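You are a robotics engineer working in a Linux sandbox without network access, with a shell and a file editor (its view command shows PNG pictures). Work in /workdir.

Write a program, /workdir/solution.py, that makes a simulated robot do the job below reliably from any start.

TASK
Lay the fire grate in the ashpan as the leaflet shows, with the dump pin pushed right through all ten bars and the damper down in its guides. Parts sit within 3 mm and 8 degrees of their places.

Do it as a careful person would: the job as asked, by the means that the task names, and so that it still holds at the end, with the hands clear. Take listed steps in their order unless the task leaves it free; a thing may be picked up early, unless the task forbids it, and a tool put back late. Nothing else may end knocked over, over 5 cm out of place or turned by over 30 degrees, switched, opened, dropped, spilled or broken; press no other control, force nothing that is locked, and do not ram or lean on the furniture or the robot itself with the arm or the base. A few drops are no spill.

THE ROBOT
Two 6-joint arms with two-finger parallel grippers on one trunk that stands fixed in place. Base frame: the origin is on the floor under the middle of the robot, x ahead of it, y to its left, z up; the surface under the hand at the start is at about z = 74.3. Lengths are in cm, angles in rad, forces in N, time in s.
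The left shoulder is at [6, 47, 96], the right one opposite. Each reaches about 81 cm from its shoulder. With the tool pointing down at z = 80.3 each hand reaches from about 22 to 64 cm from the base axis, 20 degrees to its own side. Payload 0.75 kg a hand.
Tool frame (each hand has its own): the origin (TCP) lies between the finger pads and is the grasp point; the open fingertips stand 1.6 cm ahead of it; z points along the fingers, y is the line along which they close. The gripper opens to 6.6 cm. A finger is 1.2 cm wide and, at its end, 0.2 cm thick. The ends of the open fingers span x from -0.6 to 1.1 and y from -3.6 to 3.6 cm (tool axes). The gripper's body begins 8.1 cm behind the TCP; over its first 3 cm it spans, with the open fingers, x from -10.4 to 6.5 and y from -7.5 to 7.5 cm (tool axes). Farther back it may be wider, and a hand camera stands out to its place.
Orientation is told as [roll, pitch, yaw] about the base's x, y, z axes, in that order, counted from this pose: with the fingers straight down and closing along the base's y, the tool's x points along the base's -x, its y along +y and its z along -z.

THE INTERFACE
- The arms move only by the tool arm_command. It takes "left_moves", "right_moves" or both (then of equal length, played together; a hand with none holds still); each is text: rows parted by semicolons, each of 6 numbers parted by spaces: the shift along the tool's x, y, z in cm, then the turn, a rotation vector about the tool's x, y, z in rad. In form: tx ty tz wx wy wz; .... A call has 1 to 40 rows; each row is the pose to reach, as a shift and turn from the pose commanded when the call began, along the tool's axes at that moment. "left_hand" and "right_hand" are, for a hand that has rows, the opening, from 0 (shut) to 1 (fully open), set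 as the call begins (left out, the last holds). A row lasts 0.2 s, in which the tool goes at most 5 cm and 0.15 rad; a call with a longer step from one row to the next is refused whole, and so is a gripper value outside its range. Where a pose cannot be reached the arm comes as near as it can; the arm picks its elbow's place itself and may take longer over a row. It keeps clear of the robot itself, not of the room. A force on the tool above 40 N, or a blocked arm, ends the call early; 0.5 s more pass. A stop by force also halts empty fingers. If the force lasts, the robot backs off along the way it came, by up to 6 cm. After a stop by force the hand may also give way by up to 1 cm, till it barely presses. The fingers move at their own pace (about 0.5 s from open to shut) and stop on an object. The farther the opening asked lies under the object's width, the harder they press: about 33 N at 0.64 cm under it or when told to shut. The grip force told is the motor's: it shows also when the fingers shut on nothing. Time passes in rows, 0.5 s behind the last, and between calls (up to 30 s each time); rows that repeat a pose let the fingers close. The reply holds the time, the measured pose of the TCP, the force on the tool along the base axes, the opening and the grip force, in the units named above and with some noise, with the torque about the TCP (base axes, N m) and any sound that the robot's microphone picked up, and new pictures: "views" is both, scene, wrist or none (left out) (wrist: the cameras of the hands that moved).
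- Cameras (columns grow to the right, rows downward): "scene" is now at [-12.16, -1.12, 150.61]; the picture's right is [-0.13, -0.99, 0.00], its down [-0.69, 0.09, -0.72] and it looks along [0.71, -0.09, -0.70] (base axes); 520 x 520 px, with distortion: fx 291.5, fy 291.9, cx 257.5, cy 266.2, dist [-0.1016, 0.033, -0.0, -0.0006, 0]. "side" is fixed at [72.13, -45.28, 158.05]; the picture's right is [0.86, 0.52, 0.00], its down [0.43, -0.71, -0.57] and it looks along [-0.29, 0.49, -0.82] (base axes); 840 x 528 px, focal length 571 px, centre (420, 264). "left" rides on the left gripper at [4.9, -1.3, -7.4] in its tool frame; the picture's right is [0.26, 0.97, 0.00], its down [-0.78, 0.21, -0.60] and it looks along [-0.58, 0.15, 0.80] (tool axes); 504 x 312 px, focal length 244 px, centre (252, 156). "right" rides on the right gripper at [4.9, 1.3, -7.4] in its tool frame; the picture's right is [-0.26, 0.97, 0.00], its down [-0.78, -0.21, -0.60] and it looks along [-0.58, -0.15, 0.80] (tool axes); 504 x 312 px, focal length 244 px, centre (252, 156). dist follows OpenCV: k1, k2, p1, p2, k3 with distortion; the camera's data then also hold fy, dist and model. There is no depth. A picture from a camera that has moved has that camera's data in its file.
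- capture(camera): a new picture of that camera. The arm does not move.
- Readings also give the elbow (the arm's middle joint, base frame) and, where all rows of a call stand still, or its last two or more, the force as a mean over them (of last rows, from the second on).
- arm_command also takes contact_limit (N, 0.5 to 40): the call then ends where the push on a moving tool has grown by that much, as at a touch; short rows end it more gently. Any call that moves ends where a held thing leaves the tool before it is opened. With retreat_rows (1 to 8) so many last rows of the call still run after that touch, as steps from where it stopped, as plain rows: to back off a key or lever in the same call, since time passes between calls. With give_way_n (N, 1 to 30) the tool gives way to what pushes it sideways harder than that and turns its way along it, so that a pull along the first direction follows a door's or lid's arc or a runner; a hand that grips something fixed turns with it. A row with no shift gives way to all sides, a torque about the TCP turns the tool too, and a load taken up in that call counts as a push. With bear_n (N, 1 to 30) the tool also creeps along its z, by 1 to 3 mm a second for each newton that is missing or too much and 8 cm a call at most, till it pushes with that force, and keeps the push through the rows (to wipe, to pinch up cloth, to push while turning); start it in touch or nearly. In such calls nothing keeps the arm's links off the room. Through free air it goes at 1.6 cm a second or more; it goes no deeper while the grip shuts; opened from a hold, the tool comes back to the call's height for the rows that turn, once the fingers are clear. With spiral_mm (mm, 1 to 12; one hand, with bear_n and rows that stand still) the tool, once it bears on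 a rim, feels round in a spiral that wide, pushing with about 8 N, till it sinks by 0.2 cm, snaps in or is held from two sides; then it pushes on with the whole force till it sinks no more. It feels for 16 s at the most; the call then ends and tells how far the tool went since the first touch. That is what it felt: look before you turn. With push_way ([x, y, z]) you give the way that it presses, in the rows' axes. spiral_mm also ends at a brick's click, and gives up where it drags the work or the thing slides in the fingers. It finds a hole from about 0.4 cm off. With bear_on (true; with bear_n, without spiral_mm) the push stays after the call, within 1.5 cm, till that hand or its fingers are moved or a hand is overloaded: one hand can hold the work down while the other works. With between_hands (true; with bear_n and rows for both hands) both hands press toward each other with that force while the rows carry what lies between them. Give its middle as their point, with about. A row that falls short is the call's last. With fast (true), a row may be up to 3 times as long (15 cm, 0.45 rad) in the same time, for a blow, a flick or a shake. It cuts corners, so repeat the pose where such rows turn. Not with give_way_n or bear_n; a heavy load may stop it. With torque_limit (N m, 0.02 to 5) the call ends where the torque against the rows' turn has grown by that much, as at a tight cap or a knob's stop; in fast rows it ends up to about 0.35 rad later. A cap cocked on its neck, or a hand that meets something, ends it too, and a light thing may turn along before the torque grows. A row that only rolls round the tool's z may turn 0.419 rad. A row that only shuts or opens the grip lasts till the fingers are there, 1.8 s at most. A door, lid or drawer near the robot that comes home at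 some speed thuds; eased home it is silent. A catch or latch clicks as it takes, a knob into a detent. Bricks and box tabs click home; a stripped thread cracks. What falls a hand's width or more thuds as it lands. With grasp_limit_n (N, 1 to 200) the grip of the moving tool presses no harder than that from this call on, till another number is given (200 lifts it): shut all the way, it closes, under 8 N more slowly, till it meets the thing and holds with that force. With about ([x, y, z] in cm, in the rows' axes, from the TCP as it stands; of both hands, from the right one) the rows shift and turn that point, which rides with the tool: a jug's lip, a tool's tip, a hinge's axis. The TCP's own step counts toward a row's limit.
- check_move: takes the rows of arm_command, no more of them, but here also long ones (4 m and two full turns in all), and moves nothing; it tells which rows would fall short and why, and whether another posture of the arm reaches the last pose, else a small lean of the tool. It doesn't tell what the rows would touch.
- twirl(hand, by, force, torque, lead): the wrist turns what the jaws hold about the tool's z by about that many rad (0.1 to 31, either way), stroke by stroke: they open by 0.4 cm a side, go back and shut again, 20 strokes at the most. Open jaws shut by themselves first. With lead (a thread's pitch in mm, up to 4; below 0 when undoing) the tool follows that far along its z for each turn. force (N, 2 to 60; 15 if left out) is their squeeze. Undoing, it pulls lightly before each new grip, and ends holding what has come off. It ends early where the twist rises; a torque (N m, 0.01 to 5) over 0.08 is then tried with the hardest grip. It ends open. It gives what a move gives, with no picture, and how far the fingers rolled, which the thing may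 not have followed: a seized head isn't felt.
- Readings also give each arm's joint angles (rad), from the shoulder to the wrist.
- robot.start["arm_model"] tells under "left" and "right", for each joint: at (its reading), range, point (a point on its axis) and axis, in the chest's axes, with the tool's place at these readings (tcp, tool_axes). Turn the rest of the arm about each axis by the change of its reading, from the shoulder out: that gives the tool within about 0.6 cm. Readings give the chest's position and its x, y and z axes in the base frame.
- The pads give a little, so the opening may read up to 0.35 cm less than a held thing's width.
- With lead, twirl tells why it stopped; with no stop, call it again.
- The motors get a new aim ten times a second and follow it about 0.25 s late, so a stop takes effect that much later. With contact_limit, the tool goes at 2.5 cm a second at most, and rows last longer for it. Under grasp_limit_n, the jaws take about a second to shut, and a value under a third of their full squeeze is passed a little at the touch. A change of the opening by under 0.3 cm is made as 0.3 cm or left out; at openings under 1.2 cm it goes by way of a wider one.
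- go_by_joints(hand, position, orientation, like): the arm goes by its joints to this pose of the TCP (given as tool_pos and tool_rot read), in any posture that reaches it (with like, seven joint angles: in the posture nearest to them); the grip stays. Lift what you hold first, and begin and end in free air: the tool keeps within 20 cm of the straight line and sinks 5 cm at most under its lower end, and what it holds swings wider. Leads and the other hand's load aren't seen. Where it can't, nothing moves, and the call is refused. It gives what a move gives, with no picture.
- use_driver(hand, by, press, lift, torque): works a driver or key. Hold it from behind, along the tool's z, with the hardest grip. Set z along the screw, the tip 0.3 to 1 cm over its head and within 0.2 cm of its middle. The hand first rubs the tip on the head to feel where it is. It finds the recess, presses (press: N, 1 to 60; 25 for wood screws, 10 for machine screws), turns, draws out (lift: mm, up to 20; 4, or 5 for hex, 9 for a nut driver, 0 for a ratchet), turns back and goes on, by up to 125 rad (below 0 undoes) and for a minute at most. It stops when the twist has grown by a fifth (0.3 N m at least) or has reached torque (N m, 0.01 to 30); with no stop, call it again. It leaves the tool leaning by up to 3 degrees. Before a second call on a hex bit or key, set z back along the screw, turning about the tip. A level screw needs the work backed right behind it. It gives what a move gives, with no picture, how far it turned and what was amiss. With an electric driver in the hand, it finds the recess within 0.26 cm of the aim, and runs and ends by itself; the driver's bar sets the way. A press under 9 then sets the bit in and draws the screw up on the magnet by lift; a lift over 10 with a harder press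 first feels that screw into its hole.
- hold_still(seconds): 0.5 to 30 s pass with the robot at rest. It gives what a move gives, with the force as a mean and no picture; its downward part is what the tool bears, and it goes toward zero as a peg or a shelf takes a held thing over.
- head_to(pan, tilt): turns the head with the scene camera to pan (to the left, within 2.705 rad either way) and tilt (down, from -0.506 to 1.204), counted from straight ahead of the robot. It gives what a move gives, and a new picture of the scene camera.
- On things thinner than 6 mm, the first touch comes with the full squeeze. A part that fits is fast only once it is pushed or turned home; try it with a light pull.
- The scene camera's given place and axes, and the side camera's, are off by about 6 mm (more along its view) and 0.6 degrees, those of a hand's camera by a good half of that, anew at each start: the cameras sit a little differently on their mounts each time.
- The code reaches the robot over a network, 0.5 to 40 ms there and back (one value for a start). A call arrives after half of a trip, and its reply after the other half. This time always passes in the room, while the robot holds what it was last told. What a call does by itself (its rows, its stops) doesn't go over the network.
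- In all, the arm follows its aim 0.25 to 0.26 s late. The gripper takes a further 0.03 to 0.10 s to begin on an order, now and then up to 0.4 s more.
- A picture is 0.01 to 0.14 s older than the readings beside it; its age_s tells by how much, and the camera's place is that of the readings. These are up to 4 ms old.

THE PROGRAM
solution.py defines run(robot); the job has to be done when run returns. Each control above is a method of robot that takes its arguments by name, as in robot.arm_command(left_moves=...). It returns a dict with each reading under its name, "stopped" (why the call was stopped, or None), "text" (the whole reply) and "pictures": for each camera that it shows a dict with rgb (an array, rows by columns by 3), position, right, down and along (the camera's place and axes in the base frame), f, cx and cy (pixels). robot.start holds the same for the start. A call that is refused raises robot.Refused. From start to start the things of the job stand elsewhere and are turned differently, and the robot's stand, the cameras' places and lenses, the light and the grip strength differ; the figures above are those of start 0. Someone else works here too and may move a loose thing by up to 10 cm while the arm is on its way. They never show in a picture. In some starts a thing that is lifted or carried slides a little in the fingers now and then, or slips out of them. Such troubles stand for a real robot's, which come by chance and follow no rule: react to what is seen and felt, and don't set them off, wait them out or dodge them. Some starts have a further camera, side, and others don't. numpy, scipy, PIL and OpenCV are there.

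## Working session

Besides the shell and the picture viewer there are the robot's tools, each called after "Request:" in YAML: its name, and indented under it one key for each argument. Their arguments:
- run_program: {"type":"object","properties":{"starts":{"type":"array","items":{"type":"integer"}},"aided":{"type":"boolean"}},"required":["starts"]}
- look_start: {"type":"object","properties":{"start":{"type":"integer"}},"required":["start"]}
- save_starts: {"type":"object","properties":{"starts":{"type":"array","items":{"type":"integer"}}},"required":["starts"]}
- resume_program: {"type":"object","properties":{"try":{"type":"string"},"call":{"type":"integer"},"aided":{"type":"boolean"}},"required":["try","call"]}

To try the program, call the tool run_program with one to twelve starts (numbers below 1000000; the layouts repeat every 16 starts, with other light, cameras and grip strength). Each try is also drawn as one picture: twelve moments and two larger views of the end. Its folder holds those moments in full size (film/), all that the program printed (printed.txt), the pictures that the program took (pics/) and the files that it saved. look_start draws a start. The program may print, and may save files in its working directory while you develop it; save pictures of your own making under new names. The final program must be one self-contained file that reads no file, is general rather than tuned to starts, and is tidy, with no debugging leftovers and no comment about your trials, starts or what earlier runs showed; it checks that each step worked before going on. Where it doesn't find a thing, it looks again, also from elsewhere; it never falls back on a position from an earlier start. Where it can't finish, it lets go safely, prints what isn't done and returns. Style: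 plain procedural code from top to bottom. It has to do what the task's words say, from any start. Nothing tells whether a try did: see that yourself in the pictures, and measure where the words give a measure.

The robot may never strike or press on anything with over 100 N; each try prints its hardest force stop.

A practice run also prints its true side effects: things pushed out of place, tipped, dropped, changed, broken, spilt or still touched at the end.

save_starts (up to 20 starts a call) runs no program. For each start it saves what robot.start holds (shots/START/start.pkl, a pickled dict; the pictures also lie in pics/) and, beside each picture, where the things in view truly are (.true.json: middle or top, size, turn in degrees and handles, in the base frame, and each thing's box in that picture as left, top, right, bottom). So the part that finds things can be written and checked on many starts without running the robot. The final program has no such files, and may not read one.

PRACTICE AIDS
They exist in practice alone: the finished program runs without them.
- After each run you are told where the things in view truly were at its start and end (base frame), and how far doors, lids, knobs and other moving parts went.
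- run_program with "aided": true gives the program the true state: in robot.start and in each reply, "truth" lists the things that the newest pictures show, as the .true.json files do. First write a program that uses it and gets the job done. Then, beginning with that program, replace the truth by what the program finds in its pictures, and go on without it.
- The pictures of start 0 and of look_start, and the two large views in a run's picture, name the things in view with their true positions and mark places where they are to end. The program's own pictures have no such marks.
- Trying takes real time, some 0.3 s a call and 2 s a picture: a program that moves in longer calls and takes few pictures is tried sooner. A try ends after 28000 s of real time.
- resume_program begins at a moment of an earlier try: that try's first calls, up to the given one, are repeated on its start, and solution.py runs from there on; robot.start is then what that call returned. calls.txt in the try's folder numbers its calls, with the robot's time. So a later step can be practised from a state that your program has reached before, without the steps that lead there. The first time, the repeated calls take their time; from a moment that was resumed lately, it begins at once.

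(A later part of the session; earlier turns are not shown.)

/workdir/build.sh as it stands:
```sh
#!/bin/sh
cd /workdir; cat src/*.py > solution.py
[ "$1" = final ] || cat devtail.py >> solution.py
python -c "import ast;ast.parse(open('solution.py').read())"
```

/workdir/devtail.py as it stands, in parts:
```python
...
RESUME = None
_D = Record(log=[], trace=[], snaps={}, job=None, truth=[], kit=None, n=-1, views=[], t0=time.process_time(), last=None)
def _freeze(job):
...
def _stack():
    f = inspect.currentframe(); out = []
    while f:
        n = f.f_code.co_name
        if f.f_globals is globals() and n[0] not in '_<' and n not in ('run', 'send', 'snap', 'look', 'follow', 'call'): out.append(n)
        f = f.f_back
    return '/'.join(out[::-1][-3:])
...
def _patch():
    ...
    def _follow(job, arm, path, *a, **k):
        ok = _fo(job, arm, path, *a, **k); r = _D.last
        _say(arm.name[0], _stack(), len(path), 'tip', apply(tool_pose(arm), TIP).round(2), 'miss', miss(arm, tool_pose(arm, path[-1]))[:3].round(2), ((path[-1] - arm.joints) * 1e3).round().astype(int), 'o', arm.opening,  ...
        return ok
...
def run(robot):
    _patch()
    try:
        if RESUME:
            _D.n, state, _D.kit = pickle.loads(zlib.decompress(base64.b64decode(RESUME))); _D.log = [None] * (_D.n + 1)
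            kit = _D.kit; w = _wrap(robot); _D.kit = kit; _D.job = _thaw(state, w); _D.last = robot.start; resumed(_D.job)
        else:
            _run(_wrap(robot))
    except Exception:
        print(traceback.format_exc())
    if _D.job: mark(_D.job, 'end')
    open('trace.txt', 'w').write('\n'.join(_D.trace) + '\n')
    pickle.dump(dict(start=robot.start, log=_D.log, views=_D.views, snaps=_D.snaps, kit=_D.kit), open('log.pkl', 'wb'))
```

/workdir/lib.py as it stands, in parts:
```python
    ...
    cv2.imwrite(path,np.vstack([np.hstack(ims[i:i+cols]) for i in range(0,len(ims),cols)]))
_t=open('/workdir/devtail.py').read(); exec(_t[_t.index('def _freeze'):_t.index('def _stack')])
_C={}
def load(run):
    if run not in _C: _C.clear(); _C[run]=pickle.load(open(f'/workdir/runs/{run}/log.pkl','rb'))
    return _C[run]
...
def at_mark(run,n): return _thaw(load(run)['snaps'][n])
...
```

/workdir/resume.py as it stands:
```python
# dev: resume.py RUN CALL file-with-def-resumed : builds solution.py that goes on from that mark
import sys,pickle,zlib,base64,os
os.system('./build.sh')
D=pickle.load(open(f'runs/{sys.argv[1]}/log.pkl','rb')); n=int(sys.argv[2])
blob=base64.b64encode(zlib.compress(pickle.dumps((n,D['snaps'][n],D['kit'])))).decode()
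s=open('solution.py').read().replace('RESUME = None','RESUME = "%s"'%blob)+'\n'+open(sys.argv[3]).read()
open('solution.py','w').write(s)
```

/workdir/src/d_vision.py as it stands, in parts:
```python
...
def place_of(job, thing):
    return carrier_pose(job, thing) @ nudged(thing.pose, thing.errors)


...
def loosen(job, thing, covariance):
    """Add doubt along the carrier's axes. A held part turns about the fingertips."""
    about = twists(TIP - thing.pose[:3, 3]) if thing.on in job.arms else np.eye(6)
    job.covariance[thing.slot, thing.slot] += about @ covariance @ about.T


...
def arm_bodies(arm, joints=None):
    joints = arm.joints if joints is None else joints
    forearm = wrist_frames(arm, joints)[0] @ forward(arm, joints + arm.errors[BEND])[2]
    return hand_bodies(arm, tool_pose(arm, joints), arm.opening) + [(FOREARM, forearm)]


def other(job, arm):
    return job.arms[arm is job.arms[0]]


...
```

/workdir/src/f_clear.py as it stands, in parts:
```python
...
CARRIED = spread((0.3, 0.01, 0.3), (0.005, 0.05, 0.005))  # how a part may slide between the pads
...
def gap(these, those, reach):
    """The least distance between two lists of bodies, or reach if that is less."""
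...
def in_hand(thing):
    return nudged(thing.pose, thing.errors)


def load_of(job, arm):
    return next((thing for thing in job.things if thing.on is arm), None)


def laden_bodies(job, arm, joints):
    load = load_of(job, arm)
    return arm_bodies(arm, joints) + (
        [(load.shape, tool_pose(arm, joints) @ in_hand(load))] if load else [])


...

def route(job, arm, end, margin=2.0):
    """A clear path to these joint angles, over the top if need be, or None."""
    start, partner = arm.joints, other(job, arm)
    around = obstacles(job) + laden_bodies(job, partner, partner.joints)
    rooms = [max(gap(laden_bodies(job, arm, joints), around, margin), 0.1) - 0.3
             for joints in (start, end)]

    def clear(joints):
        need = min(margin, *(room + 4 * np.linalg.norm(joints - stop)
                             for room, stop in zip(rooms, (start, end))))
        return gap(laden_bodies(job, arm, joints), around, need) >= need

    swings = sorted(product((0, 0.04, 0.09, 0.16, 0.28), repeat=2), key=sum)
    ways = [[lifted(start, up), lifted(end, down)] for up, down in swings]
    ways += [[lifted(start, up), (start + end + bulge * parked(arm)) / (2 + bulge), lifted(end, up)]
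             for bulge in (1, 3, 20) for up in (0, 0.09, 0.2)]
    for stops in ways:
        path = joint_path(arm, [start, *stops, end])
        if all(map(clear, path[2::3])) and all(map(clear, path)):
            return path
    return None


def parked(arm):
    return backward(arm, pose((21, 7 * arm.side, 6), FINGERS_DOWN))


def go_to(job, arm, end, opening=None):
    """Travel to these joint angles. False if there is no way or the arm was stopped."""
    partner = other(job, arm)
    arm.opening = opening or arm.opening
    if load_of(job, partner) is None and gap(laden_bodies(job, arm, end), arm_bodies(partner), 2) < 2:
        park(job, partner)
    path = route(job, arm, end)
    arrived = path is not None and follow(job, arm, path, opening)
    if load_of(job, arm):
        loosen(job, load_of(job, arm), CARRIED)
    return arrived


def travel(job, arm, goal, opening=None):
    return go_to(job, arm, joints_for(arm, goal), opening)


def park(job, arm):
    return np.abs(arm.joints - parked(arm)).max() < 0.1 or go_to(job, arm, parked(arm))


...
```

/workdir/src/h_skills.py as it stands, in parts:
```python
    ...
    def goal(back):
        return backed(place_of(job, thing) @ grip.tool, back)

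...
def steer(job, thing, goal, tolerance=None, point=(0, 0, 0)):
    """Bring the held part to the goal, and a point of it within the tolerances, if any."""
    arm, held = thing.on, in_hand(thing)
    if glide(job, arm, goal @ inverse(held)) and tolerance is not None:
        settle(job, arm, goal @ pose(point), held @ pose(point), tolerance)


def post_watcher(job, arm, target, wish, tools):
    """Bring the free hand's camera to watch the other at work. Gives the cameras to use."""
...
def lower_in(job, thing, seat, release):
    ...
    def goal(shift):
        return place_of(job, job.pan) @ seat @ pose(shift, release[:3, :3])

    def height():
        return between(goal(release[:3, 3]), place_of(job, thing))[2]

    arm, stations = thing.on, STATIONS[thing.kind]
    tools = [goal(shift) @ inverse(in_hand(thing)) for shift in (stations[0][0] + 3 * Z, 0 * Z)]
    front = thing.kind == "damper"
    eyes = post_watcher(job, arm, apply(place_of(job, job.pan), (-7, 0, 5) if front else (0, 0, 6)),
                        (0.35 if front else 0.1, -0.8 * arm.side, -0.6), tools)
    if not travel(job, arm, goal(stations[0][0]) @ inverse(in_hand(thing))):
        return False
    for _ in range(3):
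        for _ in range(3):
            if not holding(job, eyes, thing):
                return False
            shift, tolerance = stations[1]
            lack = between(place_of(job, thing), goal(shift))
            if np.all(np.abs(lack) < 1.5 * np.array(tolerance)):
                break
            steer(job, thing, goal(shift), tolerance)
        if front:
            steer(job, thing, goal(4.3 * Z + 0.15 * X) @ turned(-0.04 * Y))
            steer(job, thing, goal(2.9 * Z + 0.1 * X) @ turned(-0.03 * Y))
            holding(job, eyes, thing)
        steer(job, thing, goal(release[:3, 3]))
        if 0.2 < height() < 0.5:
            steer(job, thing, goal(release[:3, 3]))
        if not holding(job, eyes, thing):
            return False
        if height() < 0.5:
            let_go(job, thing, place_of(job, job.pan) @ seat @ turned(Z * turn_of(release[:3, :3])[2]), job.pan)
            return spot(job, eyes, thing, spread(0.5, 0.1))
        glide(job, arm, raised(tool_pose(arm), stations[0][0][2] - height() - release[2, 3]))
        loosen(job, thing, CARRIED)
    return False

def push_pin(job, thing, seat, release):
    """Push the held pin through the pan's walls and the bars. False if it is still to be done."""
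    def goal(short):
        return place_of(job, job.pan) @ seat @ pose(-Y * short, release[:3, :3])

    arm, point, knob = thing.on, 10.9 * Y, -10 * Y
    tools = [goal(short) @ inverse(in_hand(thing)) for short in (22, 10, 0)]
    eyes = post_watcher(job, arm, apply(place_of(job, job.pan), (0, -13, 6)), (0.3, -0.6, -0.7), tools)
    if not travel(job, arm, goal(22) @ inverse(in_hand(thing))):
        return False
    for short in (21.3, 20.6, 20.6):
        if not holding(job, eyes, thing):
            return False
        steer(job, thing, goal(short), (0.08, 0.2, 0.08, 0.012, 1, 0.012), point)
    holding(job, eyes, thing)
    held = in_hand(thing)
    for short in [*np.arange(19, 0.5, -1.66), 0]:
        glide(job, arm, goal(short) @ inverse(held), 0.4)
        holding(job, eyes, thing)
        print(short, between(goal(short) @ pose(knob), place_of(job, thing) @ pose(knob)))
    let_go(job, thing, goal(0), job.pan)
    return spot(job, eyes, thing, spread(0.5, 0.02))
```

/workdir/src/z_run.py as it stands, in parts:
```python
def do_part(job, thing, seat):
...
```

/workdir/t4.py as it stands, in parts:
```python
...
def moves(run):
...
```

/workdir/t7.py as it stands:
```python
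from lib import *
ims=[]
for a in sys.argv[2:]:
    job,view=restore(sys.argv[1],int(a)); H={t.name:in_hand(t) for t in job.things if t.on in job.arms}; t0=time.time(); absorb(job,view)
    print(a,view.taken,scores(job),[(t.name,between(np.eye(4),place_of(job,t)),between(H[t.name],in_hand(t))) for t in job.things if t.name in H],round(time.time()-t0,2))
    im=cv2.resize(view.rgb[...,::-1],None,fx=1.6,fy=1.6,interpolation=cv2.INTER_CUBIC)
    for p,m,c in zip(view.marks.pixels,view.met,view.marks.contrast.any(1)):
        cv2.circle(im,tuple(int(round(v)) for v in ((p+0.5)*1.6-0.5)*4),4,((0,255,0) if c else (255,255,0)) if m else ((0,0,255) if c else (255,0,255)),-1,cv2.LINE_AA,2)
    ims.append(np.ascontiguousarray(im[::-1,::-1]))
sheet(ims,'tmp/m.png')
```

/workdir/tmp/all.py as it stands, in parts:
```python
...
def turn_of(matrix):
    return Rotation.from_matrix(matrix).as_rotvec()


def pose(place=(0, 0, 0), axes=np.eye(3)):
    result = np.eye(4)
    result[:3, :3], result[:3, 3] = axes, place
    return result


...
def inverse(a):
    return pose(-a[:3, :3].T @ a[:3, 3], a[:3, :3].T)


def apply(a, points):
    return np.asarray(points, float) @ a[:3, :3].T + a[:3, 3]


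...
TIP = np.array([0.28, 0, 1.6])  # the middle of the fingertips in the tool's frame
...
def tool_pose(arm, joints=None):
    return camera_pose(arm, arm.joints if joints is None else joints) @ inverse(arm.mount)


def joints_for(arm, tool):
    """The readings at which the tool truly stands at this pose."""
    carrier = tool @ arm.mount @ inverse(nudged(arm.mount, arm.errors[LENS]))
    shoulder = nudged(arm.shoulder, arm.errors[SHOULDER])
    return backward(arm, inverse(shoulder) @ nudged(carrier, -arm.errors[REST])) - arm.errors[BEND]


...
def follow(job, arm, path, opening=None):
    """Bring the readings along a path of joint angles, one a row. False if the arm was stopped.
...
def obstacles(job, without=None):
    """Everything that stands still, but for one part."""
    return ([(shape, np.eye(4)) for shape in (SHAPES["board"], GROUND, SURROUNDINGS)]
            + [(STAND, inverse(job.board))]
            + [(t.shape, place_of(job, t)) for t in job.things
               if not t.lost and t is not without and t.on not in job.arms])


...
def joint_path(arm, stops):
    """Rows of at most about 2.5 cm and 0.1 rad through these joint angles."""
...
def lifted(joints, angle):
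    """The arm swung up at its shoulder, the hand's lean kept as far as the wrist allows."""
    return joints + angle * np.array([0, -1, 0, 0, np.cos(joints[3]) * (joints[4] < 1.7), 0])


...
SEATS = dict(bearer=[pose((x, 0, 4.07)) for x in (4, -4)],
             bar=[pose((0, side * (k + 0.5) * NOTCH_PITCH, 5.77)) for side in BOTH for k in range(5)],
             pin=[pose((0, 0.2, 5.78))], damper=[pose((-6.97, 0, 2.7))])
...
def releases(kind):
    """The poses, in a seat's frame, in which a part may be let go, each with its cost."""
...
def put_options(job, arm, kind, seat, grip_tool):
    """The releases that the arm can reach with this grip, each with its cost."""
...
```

```bash
cd /workdir && python - <<'E'
s=open('src/f_clear.py').read()
a=s.index('def go_to('); b=s.index('def travel(')
s=s[:a]+'''def go_to(job, arm, end, opening=None):
    """Travel to these joint angles. False if there is no way or the arm was stopped."""
    partner = other(job, arm)
    arm.opening = opening or arm.opening
    path = route(job, arm, end)
    crowded = gap(laden_bodies(job, arm, end), arm_bodies(partner), 2) < 2
    if (path is None or crowded) and not load_of(job, partner):
        follow(job, partner, route(job, partner, parked(partner)) or [])
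        path = route(job, arm, end)
    arrived = path is not None and follow(job, arm, path, opening)
    if load_of(job, arm):
        loosen(job, load_of(job, arm), CARRIED)
    return arrived


'''+s[b:]
open('src/f_clear.py','w').write(s)

s=open('src/h_skills.py').read()
s=s.replace('''    eyes = post_watcher(job, arm, apply(place_of(job, job.pan), (-7, 0, 5) if front else (0, 0, 6)),
                        (0.35 if front else 0.1, -0.8 * arm.side, -0.6), tools)
    if not travel(job, arm, goal(stations[0][0]) @ inverse(in_hand(thing))):
        return False
''','''    if not travel(job, arm, goal(stations[0][0]) @ inverse(in_hand(thing))):
        return False
    eyes = post_watcher(job, arm, apply(place_of(job, job.pan), (-7, 0, 5) if front else (0, 0, 6)),
                        (0.35 if front else 0.1, -0.8 * arm.side, -0.6), tools)
''')
s=s.replace('''        if 0.2 < height() < 0.5:
            steer(job, thing, goal(release[:3, 3]))
''','''        for limit in (1.5, 1.0, 0.6):
            if 0.15 < height() < limit:
                steer(job, thing, goal(release[:3, 3]))
''')
s=s.replace('''    eyes = post_watcher(job, arm, apply(place_of(job, job.pan), (0, -13, 6)), (0.3, -0.6, -0.7), tools)
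    if not travel(job, arm, goal(22) @ inverse(in_hand(thing))):
        return False
''','''    if not travel(job, arm, goal(22) @ inverse(in_hand(thing))):
        return False
    eyes = post_watcher(job, arm, apply(place_of(job, job.pan), (0, -13, 6)), (0.3, -0.6, -0.7), tools)
''')
open('src/h_skills.py','w').write(s)

s=open('devtail.py').read()
s=s.replace("""        ok = _fo(job, arm, path, *a, **k); r = _D.last
""","""        j0, c0 = arm.joints, arm.command
        ok = _fo(job, arm, path, *a, **k); r = _D.last
        if not len(path): return ok
        _D.moves.append(dict(arm=arm.name, j0=j0, c0=c0, j1=arm.joints, c1=arm.command, path=np.array(path), ok=ok, load=getattr(load_of(job, arm), 'kind', None), where=_stack()))
""").replace("views=[], t0","views=[], moves=[], t0").replace("kit=_D.kit), open","kit=_D.kit, moves=_D.moves), open")
open('devtail.py','w').write(s)
E
cat > tmp/r1.py <<'E'
def resumed(job):
    for kind in ("pin", "damper"):
        thing = [t for t in job.things if t.kind == kind][0]
        if not do_part(job, thing, SEATS[kind][0]):
            return
    for arm in job.arms:
        park(job, arm)
E
python resume.py 014_start13 349 tmp/r1.py; sed -n 348,353p runs/014_start13/calls.txt; head -3 runs/014_start13/calls.txt
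```

```text
348 555.7 s arm_command
349 555.7 s capture
350 555.8 s capture
351 562.4 s arm_command
352 565.9 s arm_command
353 569.7 s arm_command
1 1.1 s head_to
2 2.1 s go_by_joints
3 2.9 s go_by_joints
```

Request:
resume_program:
  try: "014_start13"
  call: 350
  aided: true

```text
start 13: the program ran to its end; ended at 583 s after 14 calls; force stops 0; side effects: grate pin is still touched; picture: runs/015_start13/film.png
truly, at the start (base frame, cm): notched bearer middle [58.5, 13.5, 77.4], turned -90.0 degrees; notched bearer middle [58.5, -13.5, 77.4], turned -90.0 degrees; fire bar middle [46.0, 12.8, 76.7], turned -90.0 degrees; fire bar middle [46.0, 15.7, 76.7], turned -90.0 degrees; fire bar middle [46.0, 18.6, 76.7], turned -90.0 degrees; fire bar middle [46.0, 21.5, 76.7], turned -90.0 degrees; fire bar middle [46.0, 24.4, 76.7], turned -90.0 degrees; fire bar middle [46.0, -12.8, 76.7], turned -90.0 degrees; fire bar middle [46.0, -15.7, 76.7], turned -90.0 degrees; fire bar middle [46.0, -18.6, 76.7], turned -90.0 degrees; fire bar middle [46.0, -21.5, 76.7], turned -90.0 degrees; fire bar middle [46.0, -24.4, 76.7], turned -90.0 degrees; damper middle [33.4, -15.0, 77.7], turned -90.0 degrees; dump pin middle [33.4, 13.5, 77.2], turned 0.0 degrees; ashpan middle [45.6, 0.0, 79.0], turned -90.0 degrees; grate kit board middle [46.0, 0.0, 75.9], turned -90.0 degrees
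truly, at the end (base frame, cm): notched bearer middle [42.0, -0.1, 79.6], turned -90.0 degrees; notched bearer middle [50.0, -0.1, 79.6], turned -90.0 degrees; fire bar middle [46.2, 0.7, 81.3], turned -90.0 degrees; fire bar middle [46.0, 2.5, 81.3], turned 90.0 degrees; fire bar middle [46.1, 4.1, 81.3], turned 90.0 degrees; fire bar middle [46.1, 5.8, 81.3], turned -90.0 degrees; fire bar middle [46.0, 7.4, 81.3], turned 90.0 degrees; fire bar middle [46.0, -0.8, 81.3], turned -90.0 degrees; fire bar middle [45.9, -2.5, 81.3], turned 90.0 degrees; fire bar middle [46.0, -4.2, 81.3], turned 90.0 degrees; fire bar middle [46.0, -5.8, 81.3], turned 90.0 degrees; fire bar middle [46.0, -7.5, 81.3], turned 90.0 degrees; damper middle [33.4, -15.0, 77.6], turned -90.0 degrees; dump pin middle [33.3, 13.6, 81.2], turned 1.0 degrees; ashpan middle [45.6, 0.0, 79.0], turned -90.0 degrees; grate kit board middle [46.0, 0.0, 75.9], turned -90.0 degrees
pin 13 False 0.3 [-9.234 -0.225 -1.221  1.968 -1.876 -0.079]
```

```bash
cd /workdir && cut -c1-200 runs/015_start13/trace.txt; cat > tmp/a.py <<'E'
from lib import *
D=load('015_start13'); n=max(D['snaps']); job=at_mark('015_start13',n); arm=job.arms[0]; pin=job.things[13]
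p=None
for rel,_ in releases('pin'):
    pass
seat=SEATS['pin'][0]
for c,rel in put_options(job,arm,'pin',seat,arm.grip.tool):
    g=place_of(job,job.pan)@seat@pose(-Y*22,rel[:3,:3])@inverse(in_hand(pin)); end=joints_for(arm,g)
    around=obstacles(job)
    print(round(c,2),turn_of(rel[:3,:3]),end,gap(laden_bodies(job,arm,end),around,2), route(job,arm,end) is not None)
print(arm.joints, gap(laden_bodies(job,arm,arm.joints),around,2))
E
PYTHONPATH=. python tmp/a.py
```

```text
351 l do_part/park/go_to 33 tip [-19.19  39.79  25.39] miss [-0.16 -0.   -0.46] [ 2  5 12  1 -5  2] o 1.52 t 565.2 
352 r grasp/travel/go_to 13 tip [-13.36   2.45   3.73] miss [0.15 0.11 0.26] [ -2  -4   2   2  -8 -10] o 2.96 t 569.0 
353 r do_part/grasp/spot LOOK 353 #0  [ 0.03  0.03 -0.04] 0:85/142 2:87/41 8:74/27 9:100/36 13:80/46
354 r do_part/grasp/glide 3 tip [-12.69   3.1    2.65] miss [-0.12 -0.02 -0.05] [ 2  2 -5  1 11  0] o 2.96 t 570.9 
355 r do_part/grasp/settle 1 tip [-12.68   3.27   2.72] miss [-0.12 -0.12 -0.07] [  3  -2   5 -11   0  12] o 2.96 t 572.0 
356 r do_part/grasp/settle 1 tip [-12.83   2.99   2.6 ] miss [0.03 0.08 0.02] [  0  -1   3   1 -10  -2] o 2.96 t 573.2 
357 r do_part/grasp/spot LOOK 357 #1  [ 0.02  0.02 -0.03] 0:64/135 2:97/37 13:92/42
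358 r do_part/grasp/glide 3 tip [-12.19   3.65   1.4 ] miss [-0.27 -0.09 -0.07] [ 3 -3  6  5  1  1] o 2.96 t 575.1 
359 r do_part/grasp/settle 1 tip [-12.43   3.66   1.34] miss [-0.03 -0.09 -0.02] [ 0 -1  3 -1  1 -4] o 2.96 t 576.2 
360 r resumed/do_part/grasp open 0 -> 1.48 force 28.9
361 r do_part/lift/glide 7 tip [-12.59   3.65   5.2 ] miss [0.14 0.02 0.15] [ 0 -1 -2 -7  1 13] o 1.48 t 580.1 
362 r lift/holding/spot LOOK 362 #2  [ 0.02  0.01 -0.03] 0:77/192 8:83/30 9:97/43 10:92/54 11:100/48 12:90/33 13:71/35
362       held pin 13 at [-12.673  13.61    5.634   0.009   0.002   0.   ] change [-0.061 -0.025  0.019  0.002 -0.005  0.002] truth-est [-0.03 -0.11 -0.13]
362 MARK pin 13 lifted cpu 3
363 l push_pin/travel/go_to 3 tip [-19.3   39.86  24.94] miss [-0.05 -0.07 -0.01] [ 2  7 -5  1  8  0] o 1.52 t 583.0 
363 MARK pin 13 False cpu 4
363 MARK end cpu 4Traceback (most recent call last):
  File "/workdir/tmp/a.py", line 1, in <module>
    from lib import *
  File "/workdir/lib.py", line 5, in <module>
    exec(compile(_src,'/workdir/tmp/all.py','exec'))
    ~~~~^^^^^^^^^^^^^^^^^^^^^^^^^^^^^^^^^^^^^^^^^^^^
  File "/workdir/tmp/all.py", line 10, in <module>
    import cv2
ModuleNotFoundError: No module named 'cv2'
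```

```bash
cd /workdir && cp tmp/a.py ta.py && python ta.py
```

```text
0.03 [0. 0. 0.] [ 0.243  0.327  2.06   0.583  0.502 -1.863] 1.8999999999999275 False
0.02 [0.    0.262 0.   ] [ 0.213  0.434  1.841  0.434  0.853 -1.648] 1.8999999999999542 False
0.03 [0.    0.524 0.   ] [ 0.19   0.579  1.602  0.395  1.191 -1.527] 1.8999999999999613 False
1.5 [0.    0.785 0.   ] [ 0.173  0.753  1.347  0.401  1.516 -1.422] 1.899999999999963 True
[ 1.107  0.666  1.446 -0.131  0.6   -0.421] 2.0
```

```bash
cd /workdir && cat >> ta.py <<'E'
c,rel=put_options(job,arm,'pin',seat,arm.grip.tool)[1]
g=place_of(job,job.pan)@seat@pose(-Y*22,rel[:3,:3])@inverse(in_hand(pin)); end=joints_for(arm,g)
for up,dn in((0.09,0.09),(0.28,0.16)):
  for j in joint_path(arm,[arm.joints,lifted(arm.joints,up),lifted(end,dn),end])[::2]:
    B=laden_bodies(job,arm,j); G=np.array([[gap([b],[o],2) for o in around] for b in B]); print(apply(tool_pose(arm,j),TIP),apply(B[-1][1],10.9*Y),G.min().round(2),np.unravel_index(G.argmin(),G.shape))
E
python ta.py | tail -28
```

```text
1.5 [0.    0.785 0.   ] [ 0.173  0.753  1.347  0.401  1.516 -1.422] 1.899999999999963 True
[ 1.107  0.666  1.446 -0.131  0.6   -0.421] 2.0
[-12.582   3.51    7.536] [-12.609  24.36    8.156] 2.0 (np.int64(0), np.int64(0))
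[-11.058   1.3     9.543] [-10.94   22.159   9.685] 2.0 (np.int64(0), np.int64(0))
[-8.226 -2.532  9.217] [-8.058 18.316  8.562] 1.84 (np.int64(4), np.int64(16))
[-5.888 -6.433  8.959] [-5.746 14.389  7.716] 0.94 (np.int64(4), np.int64(16))
[ -4.02  -10.34    8.774] [-3.965 10.457  7.169] 0.2 (np.int64(4), np.int64(16))
[ -2.592 -14.198   8.661] [-2.664  6.589  6.931] -0.12 (np.int64(4), np.int64(15))
[ -1.566 -17.959   8.625] [-1.783  2.836  7.006] -0.04 (np.int64(4), np.int64(13))
[ -0.899 -21.586   8.664] [-1.255 -0.769  7.384] 0.31 (np.int64(4), np.int64(8))
[ -0.546 -25.049   8.781] [-1.019 -4.208  8.051] 0.94 (np.int64(4), np.int64(10))
[ -0.461 -28.327   8.974] [-1.016 -7.475  8.98 ] 1.78 (np.int64(4), np.int64(4))
[ -0.597 -31.41    9.244] [ -1.195 -10.579  10.138] 2.0 (np.int64(0), np.int64(0))
[ -0.007 -31.791   5.404] [ -0.003 -10.936   5.779] 1.9 (np.int64(4), np.int64(4))
[-12.584   3.499   7.618] [-12.608  24.349   8.237] 2.0 (np.int64(0), np.int64(0))
[-12.81    2.69   12.149] [-12.649  23.54   12.753] 2.0 (np.int64(0), np.int64(0))
[-13.238   1.514  16.582] [-12.885  22.361  17.179] 2.0 (np.int64(0), np.int64(0))
[-11.974  -0.975  18.162] [-11.585  19.881  18.272] 2.0 (np.int64(0), np.int64(0))
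[-9.222 -4.61  17.064] [-9.008 16.236 16.383] 2.0 (np.int64(0), np.int64(0))
[-6.931 -8.332 16.071] [-6.941 12.492 14.855] 2.0 (np.int64(0), np.int64(0))
[ -5.082 -12.078  15.184] [-5.344  8.726 13.7  ] 2.0 (np.int64(0), np.int64(0))
[ -3.646 -15.798  14.402] [-4.161  5.002 12.917] 2.0 (np.int64(0), np.int64(0))
[ -2.589 -19.445  13.727] [-3.332  1.364 12.493] 2.0 (np.int64(0), np.int64(0))
[ -1.872 -22.983  13.156] [-2.797 -2.158 12.406] 2.0 (np.int64(0), np.int64(0))
[ -1.453 -26.386  12.69 ] [-2.498 -5.553 12.624] 2.0 (np.int64(0), np.int64(0))
[ -1.29  -29.635  12.324] [-2.387 -8.819 13.106] 2.0 (np.int64(0), np.int64(0))
[ -0.744 -31.353   9.948] [ -1.459 -10.529  10.93 ] 2.0 (np.int64(0), np.int64(0))
[ -0.007 -31.791   5.404] [ -0.003 -10.936   5.779] 1.9 (np.int64(4), np.int64(4))
```

```bash
cd /workdir && python - <<'E'
s=open('src/f_clear.py').read()
a=s.index('def route('); b=s.index('def parked(')
s=s[:a]+'''def route(job, arm, end):
    """A clear path to these joint angles, over the top if need be, or None."""
    start, partner = arm.joints, other(job, arm)
    around = obstacles(job) + laden_bodies(job, partner, partner.joints)
    rooms = [0.7 * max(gap(laden_bodies(job, arm, joints), around, 2), 0.1) - 0.25
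             for joints in (start, end)]

    def clear(joints):
        need = min(margin, *(room + 4 * np.linalg.norm(joints - stop)
                             for room, stop in zip(rooms, (start, end))))
        return gap(laden_bodies(job, arm, joints), around, need) >= need

    swings = sorted(product((0, 0.04, 0.09, 0.16, 0.28), repeat=2), key=sum)
    ways = [[lifted(start, up), lifted(end, down)] for up, down in swings]
    ways += [[lifted(start, up), (start + end + bulge * parked(arm)) / (2 + bulge), lifted(end, up)]
             for bulge in (1, 3, 20) for up in (0, 0.09, 0.2)]
    for margin, stops in product((2.0, 1.0), ways):
        path = joint_path(arm, [start, *stops, end])
        if all(map(clear, path[2::3])) and all(map(clear, path)):
            return path
    return None


'''+s[b:]
open('src/f_clear.py','w').write(s)
E
python ta.py | head -4; python resume.py 014_start13 349 tmp/r1.py
```

```text
0.03 [0. 0. 0.] [ 0.243  0.327  2.06   0.583  0.502 -1.863] 1.8999999999999275 True
0.02 [0.    0.262 0.   ] [ 0.213  0.434  1.841  0.434  0.853 -1.648] 1.8999999999999542 True
0.03 [0.    0.524 0.   ] [ 0.19   0.579  1.602  0.395  1.191 -1.527] 1.8999999999999613 True
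1.5 [0.    0.785 0.   ] [ 0.173  0.753  1.347  0.401  1.516 -1.422] 1.899999999999963 True
```

Request:
resume_program:
  try: "014_start13"
  call: 350
  aided: true

```text
start 13: the program ran to its end; ended at 668 s after 85 calls; force stops 0; side effects: none; picture: runs/016_start13/film.png
truly, at the start (base frame, cm): notched bearer middle [58.5, 13.5, 77.4], turned -90.0 degrees; notched bearer middle [58.5, -13.5, 77.4], turned -90.0 degrees; fire bar middle [46.0, 12.8, 76.7], turned -90.0 degrees; fire bar middle [46.0, 15.7, 76.7], turned -90.0 degrees; fire bar middle [46.0, 18.6, 76.7], turned -90.0 degrees; fire bar middle [46.0, 21.5, 76.7], turned -90.0 degrees; fire bar middle [46.0, 24.4, 76.7], turned -90.0 degrees; fire bar middle [46.0, -12.8, 76.7], turned -90.0 degrees; fire bar middle [46.0, -15.7, 76.7], turned -90.0 degrees; fire bar middle [46.0, -18.6, 76.7], turned -90.0 degrees; fire bar middle [46.0, -21.5, 76.7], turned -90.0 degrees; fire bar middle [46.0, -24.4, 76.7], turned -90.0 degrees; damper middle [33.4, -15.0, 77.7], turned -90.0 degrees; dump pin middle [33.4, 13.5, 77.2], turned 0.0 degrees; ashpan middle [45.6, 0.0, 79.0], turned -90.0 degrees; grate kit board middle [46.0, 0.0, 75.9], turned -90.0 degrees
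truly, at the end (base frame, cm): notched bearer middle [42.0, -0.1, 79.6], turned -90.0 degrees; notched bearer middle [50.0, -0.1, 79.6], turned -90.0 degrees; fire bar middle [46.1, 0.8, 81.3], turned -90.0 degrees; fire bar middle [46.0, 2.5, 81.3], turned 90.0 degrees; fire bar middle [46.1, 4.1, 81.3], turned 90.0 degrees; fire bar middle [46.1, 5.8, 81.3], turned -90.0 degrees; fire bar middle [46.0, 7.4, 81.3], turned 90.0 degrees; fire bar middle [46.0, -0.8, 81.3], turned -90.0 degrees; fire bar middle [46.0, -2.5, 81.3], turned 90.0 degrees; fire bar middle [46.0, -4.2, 81.3], turned 90.0 degrees; fire bar middle [46.0, -5.8, 81.3], turned 90.0 degrees; fire bar middle [46.0, -7.5, 81.3], turned 90.0 degrees; damper middle [31.3, -15.3, 76.7], turned -90.0 degrees; dump pin middle [46.0, 0.1, 81.2], turned 180.0 degrees; ashpan middle [45.6, 0.0, 79.0], turned -90.0 degrees; grate kit board middle [46.0, 0.0, 75.9], turned -90.0 degrees
19.0 [-0.05   0.008  0.158  0.001 -0.001 -0.003]
17.34 [-0.111 -0.001  0.085  0.004  0.001 -0.004]
15.68 [ 0.138  0.044 -0.038  0.009  0.001 -0.002]
14.02 [-0.026 -0.02  -0.021  0.012  0.003 -0.002]
12.36 [ 0.095 -0.008 -0.057  0.005  0.001  0.001]
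10.7 [ 0.017 -0.01   0.021  0.001 -0.    -0.   ]
9.04 [-0.037 -0.002  0.006  0.01   0.004 -0.002]
7.379999999999999 [-0.049 -0.118 -0.02   0.001  0.002 -0.003]
5.719999999999999 [ 0.061 -0.049 -0.007  0.008  0.006  0.002]
4.059999999999999 [-0.114 -0.127  0.052  0.003  0.009 -0.004]
2.3999999999999986 [0.121 0.025 0.008 0.002 0.005 0.004]
0.7399999999999984 [-0.036 -0.019 -0.016  0.001  0.007 -0.001]
0 [-0.032 -0.095 -0.021 -0.002  0.004 -0.01 ]
pin 13 True 0.3 [ 0.023 -0.069  0.002  0.006  0.262 -0.004]
damper 14 False 0.3 [ 5.944  0.005 -0.598 -0.003 -2.933 -0.   ]
```

```bash
cd /workdir && sed -n '/pin 13 True/,$p' runs/016_start13/trace.txt | cut -c1-200;  sed -n '/pin 13 lifted/,/pin 13 True/p' runs/016_start13/trace.txt | cut -c1-200 | sed -n '1,30p;80,200p'
```

```text
421 MARK pin 13 True cpu 19
423 r grasp/travel/go_to 21 tip [-13.85 -14.83   5.31] miss [-0.05 -0.1  -0.15] [-1  4 -1  5  4 -5] o 2.88 t 649.8 
424 r do_part/grasp/spot LOOK 424 #39  [-0.01  0.03  0.03] 0:97/48 14:71/81
425 r do_part/grasp/glide 4 tip [-13.43 -14.8    3.72] miss [ 0.01 -0.18 -0.06] [-3 -1  3  3 -1 -4] o 2.88 t 651.9 
426 r do_part/grasp/settle 1 tip [-13.37 -14.87   3.69] miss [ 0.02 -0.08 -0.01] [-2 -1  1  2  0 -1] o 2.88 t 653.1 
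427 r do_part/grasp/spot LOOK 427 #40  [-0.01  0.02  0.01] 0:94/39 14:69/81
428 r do_part/grasp/glide 3 tip [-12.96 -15.06   2.3 ] miss [-0.03  0.07  0.02] [  4  -1   3 -12  -3  16] o 2.88 t 655.0 
429 r resumed/do_part/grasp open 0 -> 1.32 force 29.6
430 r do_part/lift/glide 7 tip [-13.04 -15.16   5.85] miss [0.09 0.16 0.44] [ -1  -9  -3   6   1 -18] o 1.32 t 658.8 
431 r lift/holding/spot LOOK 431 #41  [ 0.02 -0.01 -0.  ] 0:80/56 14:82/89
431       held damper 14 at [-11.625 -15.182   5.749  -0.005  -0.091  -0.007] change [-0.079  0.005  0.017 -0.    -0.047 -0.002] truth-est [-0.04 -0.03  0.05]
431 MARK damper 14 lifted cpu 20
433 l lower_in/travel/go_to 21 tip [-19.51  39.83  25.04] miss [ 0.16 -0.03 -0.11] [ 0 10 -4  0 -1 -5] o 6.56 t 666.0 
434 EVENT arm_command stopped in row 4 (right hand): the held thing left the tool; the commanded pose is now the measured one None
434 r lower_in/travel/go_to 12 tip [-11.6  -12.41  10.76] miss [ 2.22 12.42 -3.03] [  51  443 -693  157  288 -118] o 0.0 t 667.8 ('STOP', [])
434 MARK damper 14 False cpu 21
434 MARK end cpu 21
361 MARK pin 13 lifted cpu 2
363 r push_pin/travel/go_to 25 tip [ -0.04 -31.91   5.52] miss [-0.01 -0.08 -0.19] [-2  6 -3 -2  3 -1] o 1.48 t 586.5 
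365 l post_watcher/travel/go_to 21 tip [-5.59 -1.07 16.23] miss [-0.01  0.05 -0.23] [ 3 -1  7 -8 -9  7] o 6.56 t 593.1 
367 l push_pin/holding/spot LOOK 366 #3  [ 0.01 -0.03  0.  ] 0:90/98 1:84/32 3:100/61 4:98/70 5:100/67 6:95/64 7:71/53 8:88/78 9:100/65 10:95/48 14:90/50
367       held pin 13 at [ -0.036 -21.802   5.8    -0.005   0.261  -0.004] change [ 0.018  0.001  0.067 -0.     0.006 -0.   ] truth-est [-0.06 -0.1   0.  ]
367 r push_pin/holding/spot LOOK 367 #4  [-0.02  0.03  0.02] !7:45/24 13:66/27
367       held pin 13 at [ -0.034 -21.759   5.815  -0.004   0.261  -0.007] change [-0.009 -0.027  0.008  0.001 -0.001  0.002] truth-est [-0.07 -0.14 -0.02]
368 r push_pin/steer/glide 2 tip [  0.03 -31.18   5.27] miss [-0.06 -0.1   0.06] [ -3  -5   7   3  -4 -11] o 1.48 t 595.2 
369 r push_pin/steer/settle 1 tip [  0.   -31.16   5.28] miss [-0.11  0.04  0.01] [ 0  0  1  3  5 -1] o 1.48 t 596.4 
370 r push_pin/steer/settle 1 tip [ -0.11 -31.14   5.31] miss [ 0.01  0.02 -0.01] [ 0  1 -1  0  0  2] o 1.48 t 597.5 
372 l push_pin/holding/spot LOOK 371 #5  [-0.    0.    0.01] 0:93/93 1:78/32 3:100/59 4:98/70 5:100/66 6:98/64 7:72/54 8:89/76 9:98/62 10:97/44 14:89/49
372       held pin 13 at [ -0.082 -21.007   5.79   -0.002   0.274  -0.002] change [ 0.014  0.002 -0.019 -0.     0.001 -0.   ] truth-est [-0.02 -0.09 -0.09]
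372 r push_pin/holding/spot LOOK 372 #6  [ 0. -0. -0.] !7:48/25 13:64/28
372       held pin 13 at [ -0.073 -21.001   5.776   0.      0.275  -0.002] change [-0.006 -0.008  0.003 -0.001 -0.003  0.001] truth-est [-0.03 -0.1  -0.08]
373 r push_pin/steer/glide 2 tip [ -0.01 -30.61   5.32] miss [-0.02  0.07  0.03] [ 3 -3  3 -2 -5  5] o 1.48 t 599.6 
375 l push_pin/holding/spot LOOK 374 #7  [-0.  0.  0.] 0:92/91 1:90/33 3:100/62 4:98/67 5:96/66 6:96/64 7:72/55 8:90/75 9:98/62 10:100/44 14:93/49
375       held pin 13 at [ -0.018 -20.485   5.796  -0.001   0.265   0.001] change [ 0.008  0.001 -0.005 -0.     0.001 -0.   ] truth-est [-0.08 -0.11 -0.1 ]
375 r push_pin/holding/spot LOOK 375 #8  [0.   0.01 0.02] 7:52/25 13:66/27
375       held pin 13 at [ -0.009 -20.433   5.806  -0.      0.266   0.001] change [-0.036 -0.009  0.02  -0.001 -0.001  0.001] truth-est [-0.09 -0.17 -0.11]
376 r push_pin/steer/glide 1 tip [  0.01 -30.6    5.4 ] miss [-0.05  0.02 -0.05] [0 1 1 2 0 1] o 1.48 t 601.6 
378 l push_pin/holding/spot LOOK 377 #9  [-0.  0.  0.] 0:93/89 1:84/33 3:100/62 4:97/68 5:96/66 6:96/64 7:75/57 8:88/75 9:100/60 10:100/43 14:89/49
378       held pin 13 at [  0.016 -20.438   5.86   -0.002   0.259   0.001] change [ 0.002 -0.001 -0.019 -0.    -0.001  0.   ] truth-est [-0.02 -0.16 -0.06]
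378 r push_pin/holding/spot LOOK 378 #10  [0.01 0.   0.  ] 7:50/26 13:68/29
378       held pin 13 at [  0.034 -20.402   5.843  -0.002   0.259   0.001] change [-0.027 -0.003  0.033 -0.     0.     0.   ] truth-est [-0.03 -0.2  -0.04]
379 r do_part/push_pin/glide 5 tip [ -0.07 -29.02   5.49] miss [ 0.03  0.01 -0.15] [ 0  5 -4 -2  1 -1] o 1.48 t 604.4 
381 l push_pin/holding/spot LOOK 380 #11  [-0.  0.  0.] 0:93/86 1:78/32 3:98/60 4:98/66 5:100/65 6:96/63 7:71/57 8:86/74 9:100/58 10:95/41 14:91/48
381       held pin 13 at [ -0.032 -18.822   5.934  -0.001   0.26   -0.003] change [ 0.006  0.002  0.016 -0.     0.002 -0.   ] truth-est [-0.07 -0.18 -0.03]
381 r push_pin/holding/spot LOOK 381 #12  [-0.02  0.01  0.01] !5:3/26 6:74/27 7:96/26 13:64/31
381       held pin 13 at [ -0.042 -18.806   5.944   0.      0.261  -0.003] change [-0.011 -0.007 -0.001 -0.    -0.001  0.001] truth-est [-0.06 -0.19 -0.04]
382 r do_part/push_pin/glide 5 tip [ -0.15 -27.34   5.42] miss [ 0.12 -0.01 -0.11] [-1  5 -5 -2  0 -3] o 1.48 t 607.1 
412 r do_part/push_pin/glide 4 tip [ -0.09 -10.68   5.28] miss [ 0.06 -0.04  0.05] [-1 -1  0  0  0 -1] o 1.48 t 634.4 
414 l push_pin/holding/spot LOOK 413 #33  [-0. -0. -0.] 0:93/80 1:78/32 3:96/56 4:98/60 5:93/65 6:98/62 7:74/58 8:89/65 9:98/53 10:100/32 14:90/41
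414       held pin 13 at [-0.048 -0.53   5.751  0.001  0.268 -0.001] change [ 0.001 -0.     0.002  0.     0.    -0.   ] truth-est [-0.05 -0.07 -0.05]
414 r push_pin/holding/spot LOOK 414 #34  [0.   0.01 0.02] 0:88/105 3:100/28 4:100/27 5:100/26 6:100/25 7:100/22 8:100/30 9:100/31 10:100/32 11:100/32 12:70/31
414       held pin 13 at [-0.043 -0.528  5.776  0.001  0.269 -0.001] change [ 0.005  0.    -0.002 -0.     0.     0.   ] truth-est [-0.06 -0.07 -0.08]
415 r do_part/push_pin/glide 2 tip [ -0.06 -10.     5.31] miss [0.02 0.03 0.01] [ -2   2  -3   6   4 -12] o 1.48 t 637.0 
417 l push_pin/holding/spot LOOK 416 #35  [-0. -0.  0.] 0:92/77 1:80/31 3:96/56 4:98/60 5:96/65 6:98/62 7:74/58 8:90/65 9:98/52 10:100/31 14:90/41
417       held pin 13 at [ 0.056  0.151  5.737 -0.002  0.266 -0.009] change [ 0.002  0.001  0.01  -0.     0.001 -0.   ] truth-est [-0.06 -0.05 -0.04]
417 r push_pin/holding/spot LOOK 417 #36  [-0.02 -0.   -0.01] 0:84/115 2:88/25 3:100/29 4:100/28 5:100/26 6:100/23 7:100/22 8:100/28 9:100/30 10:100/31 11:100/32 12:66/33
417       held pin 13 at [ 0.046  0.139  5.743 -0.001  0.266 -0.01 ] change [-0.001 -0.004 -0.023 -0.    -0.002  0.001] truth-est [-0.05 -0.04 -0.04]
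418 r do_part/push_pin/let_go open 2.23 -> 2.28 force 0.0
419 r push_pin/let_go/glide 5 tip [  0.07 -10.85   8.12] miss [-0.12 -0.14  0.02] [ 1 -6  9 -4 -3  4] o 2.28 t 642.3 
421 l do_part/push_pin/spot LOOK 420 #37  [-0.  0. -0.] 0:93/80 1:76/30 3:94/55 4:98/59 5:98/65 6:98/62 7:74/58 8:92/64 9:100/52 10:100/32 14:92/40
421 r do_part/push_pin/spot LOOK 421 #38  [ 0.   -0.02  0.04] 0:88/164 1:90/20 2:83/31 3:100/33 4:100/30 5:100/30 6:100/27 7:90/33 8:100/34 9:100/35 10:97/35 11:100/36 12:96/32 13:100/21
421 MARK pin 13 True cpu 19
```

```bash
cd /workdir && python t7.py 016_start13 9 10 35 36 40 41
```

```text
9 True 0:93/89 1:84/33 3:100/62 4:97/68 5:96/66 6:96/64 7:75/57 8:88/75 9:100/60 10:100/43 14:89/49 [('pin 13', array([  0.016, -20.438,   5.86 ,  -0.002,   0.259,   0.001]), array([ 0.002, -0.001, -0.019, -0.   , -0.001,  0.   ]))] 0.27
10 True 7:50/26 13:68/29 [('pin 13', array([  0.034, -20.402,   5.843,  -0.002,   0.259,   0.001]), array([-0.027, -0.003,  0.033, -0.   ,  0.   ,  0.   ]))] 0.45
35 True 0:92/77 1:80/31 3:96/56 4:98/60 5:96/65 6:98/62 7:74/58 8:90/65 9:100/52 10:100/31 14:90/41 [('pin 13', array([ 0.056,  0.151,  5.737, -0.002,  0.266, -0.009]), array([ 0.002,  0.001,  0.01 , -0.   ,  0.001, -0.   ]))] 0.27
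36 True 0:84/115 2:88/25 3:100/29 4:100/28 5:100/26 6:100/23 7:100/22 8:100/28 9:100/30 10:100/31 11:100/32 12:66/33 [('pin 13', array([ 0.046,  0.139,  5.743, -0.001,  0.266, -0.01 ]), array([-0.001, -0.004, -0.023, -0.   , -0.002,  0.001]))] 0.8
40 True 0:94/39 14:69/81 [] 0.32
41 True 0:80/56 14:82/89 [('damper 14', array([-11.625, -15.182,   5.749,  -0.005,  -0.091,  -0.007]), array([-0.079,  0.005,  0.017, -0.   , -0.047, -0.002]))] 0.38
```

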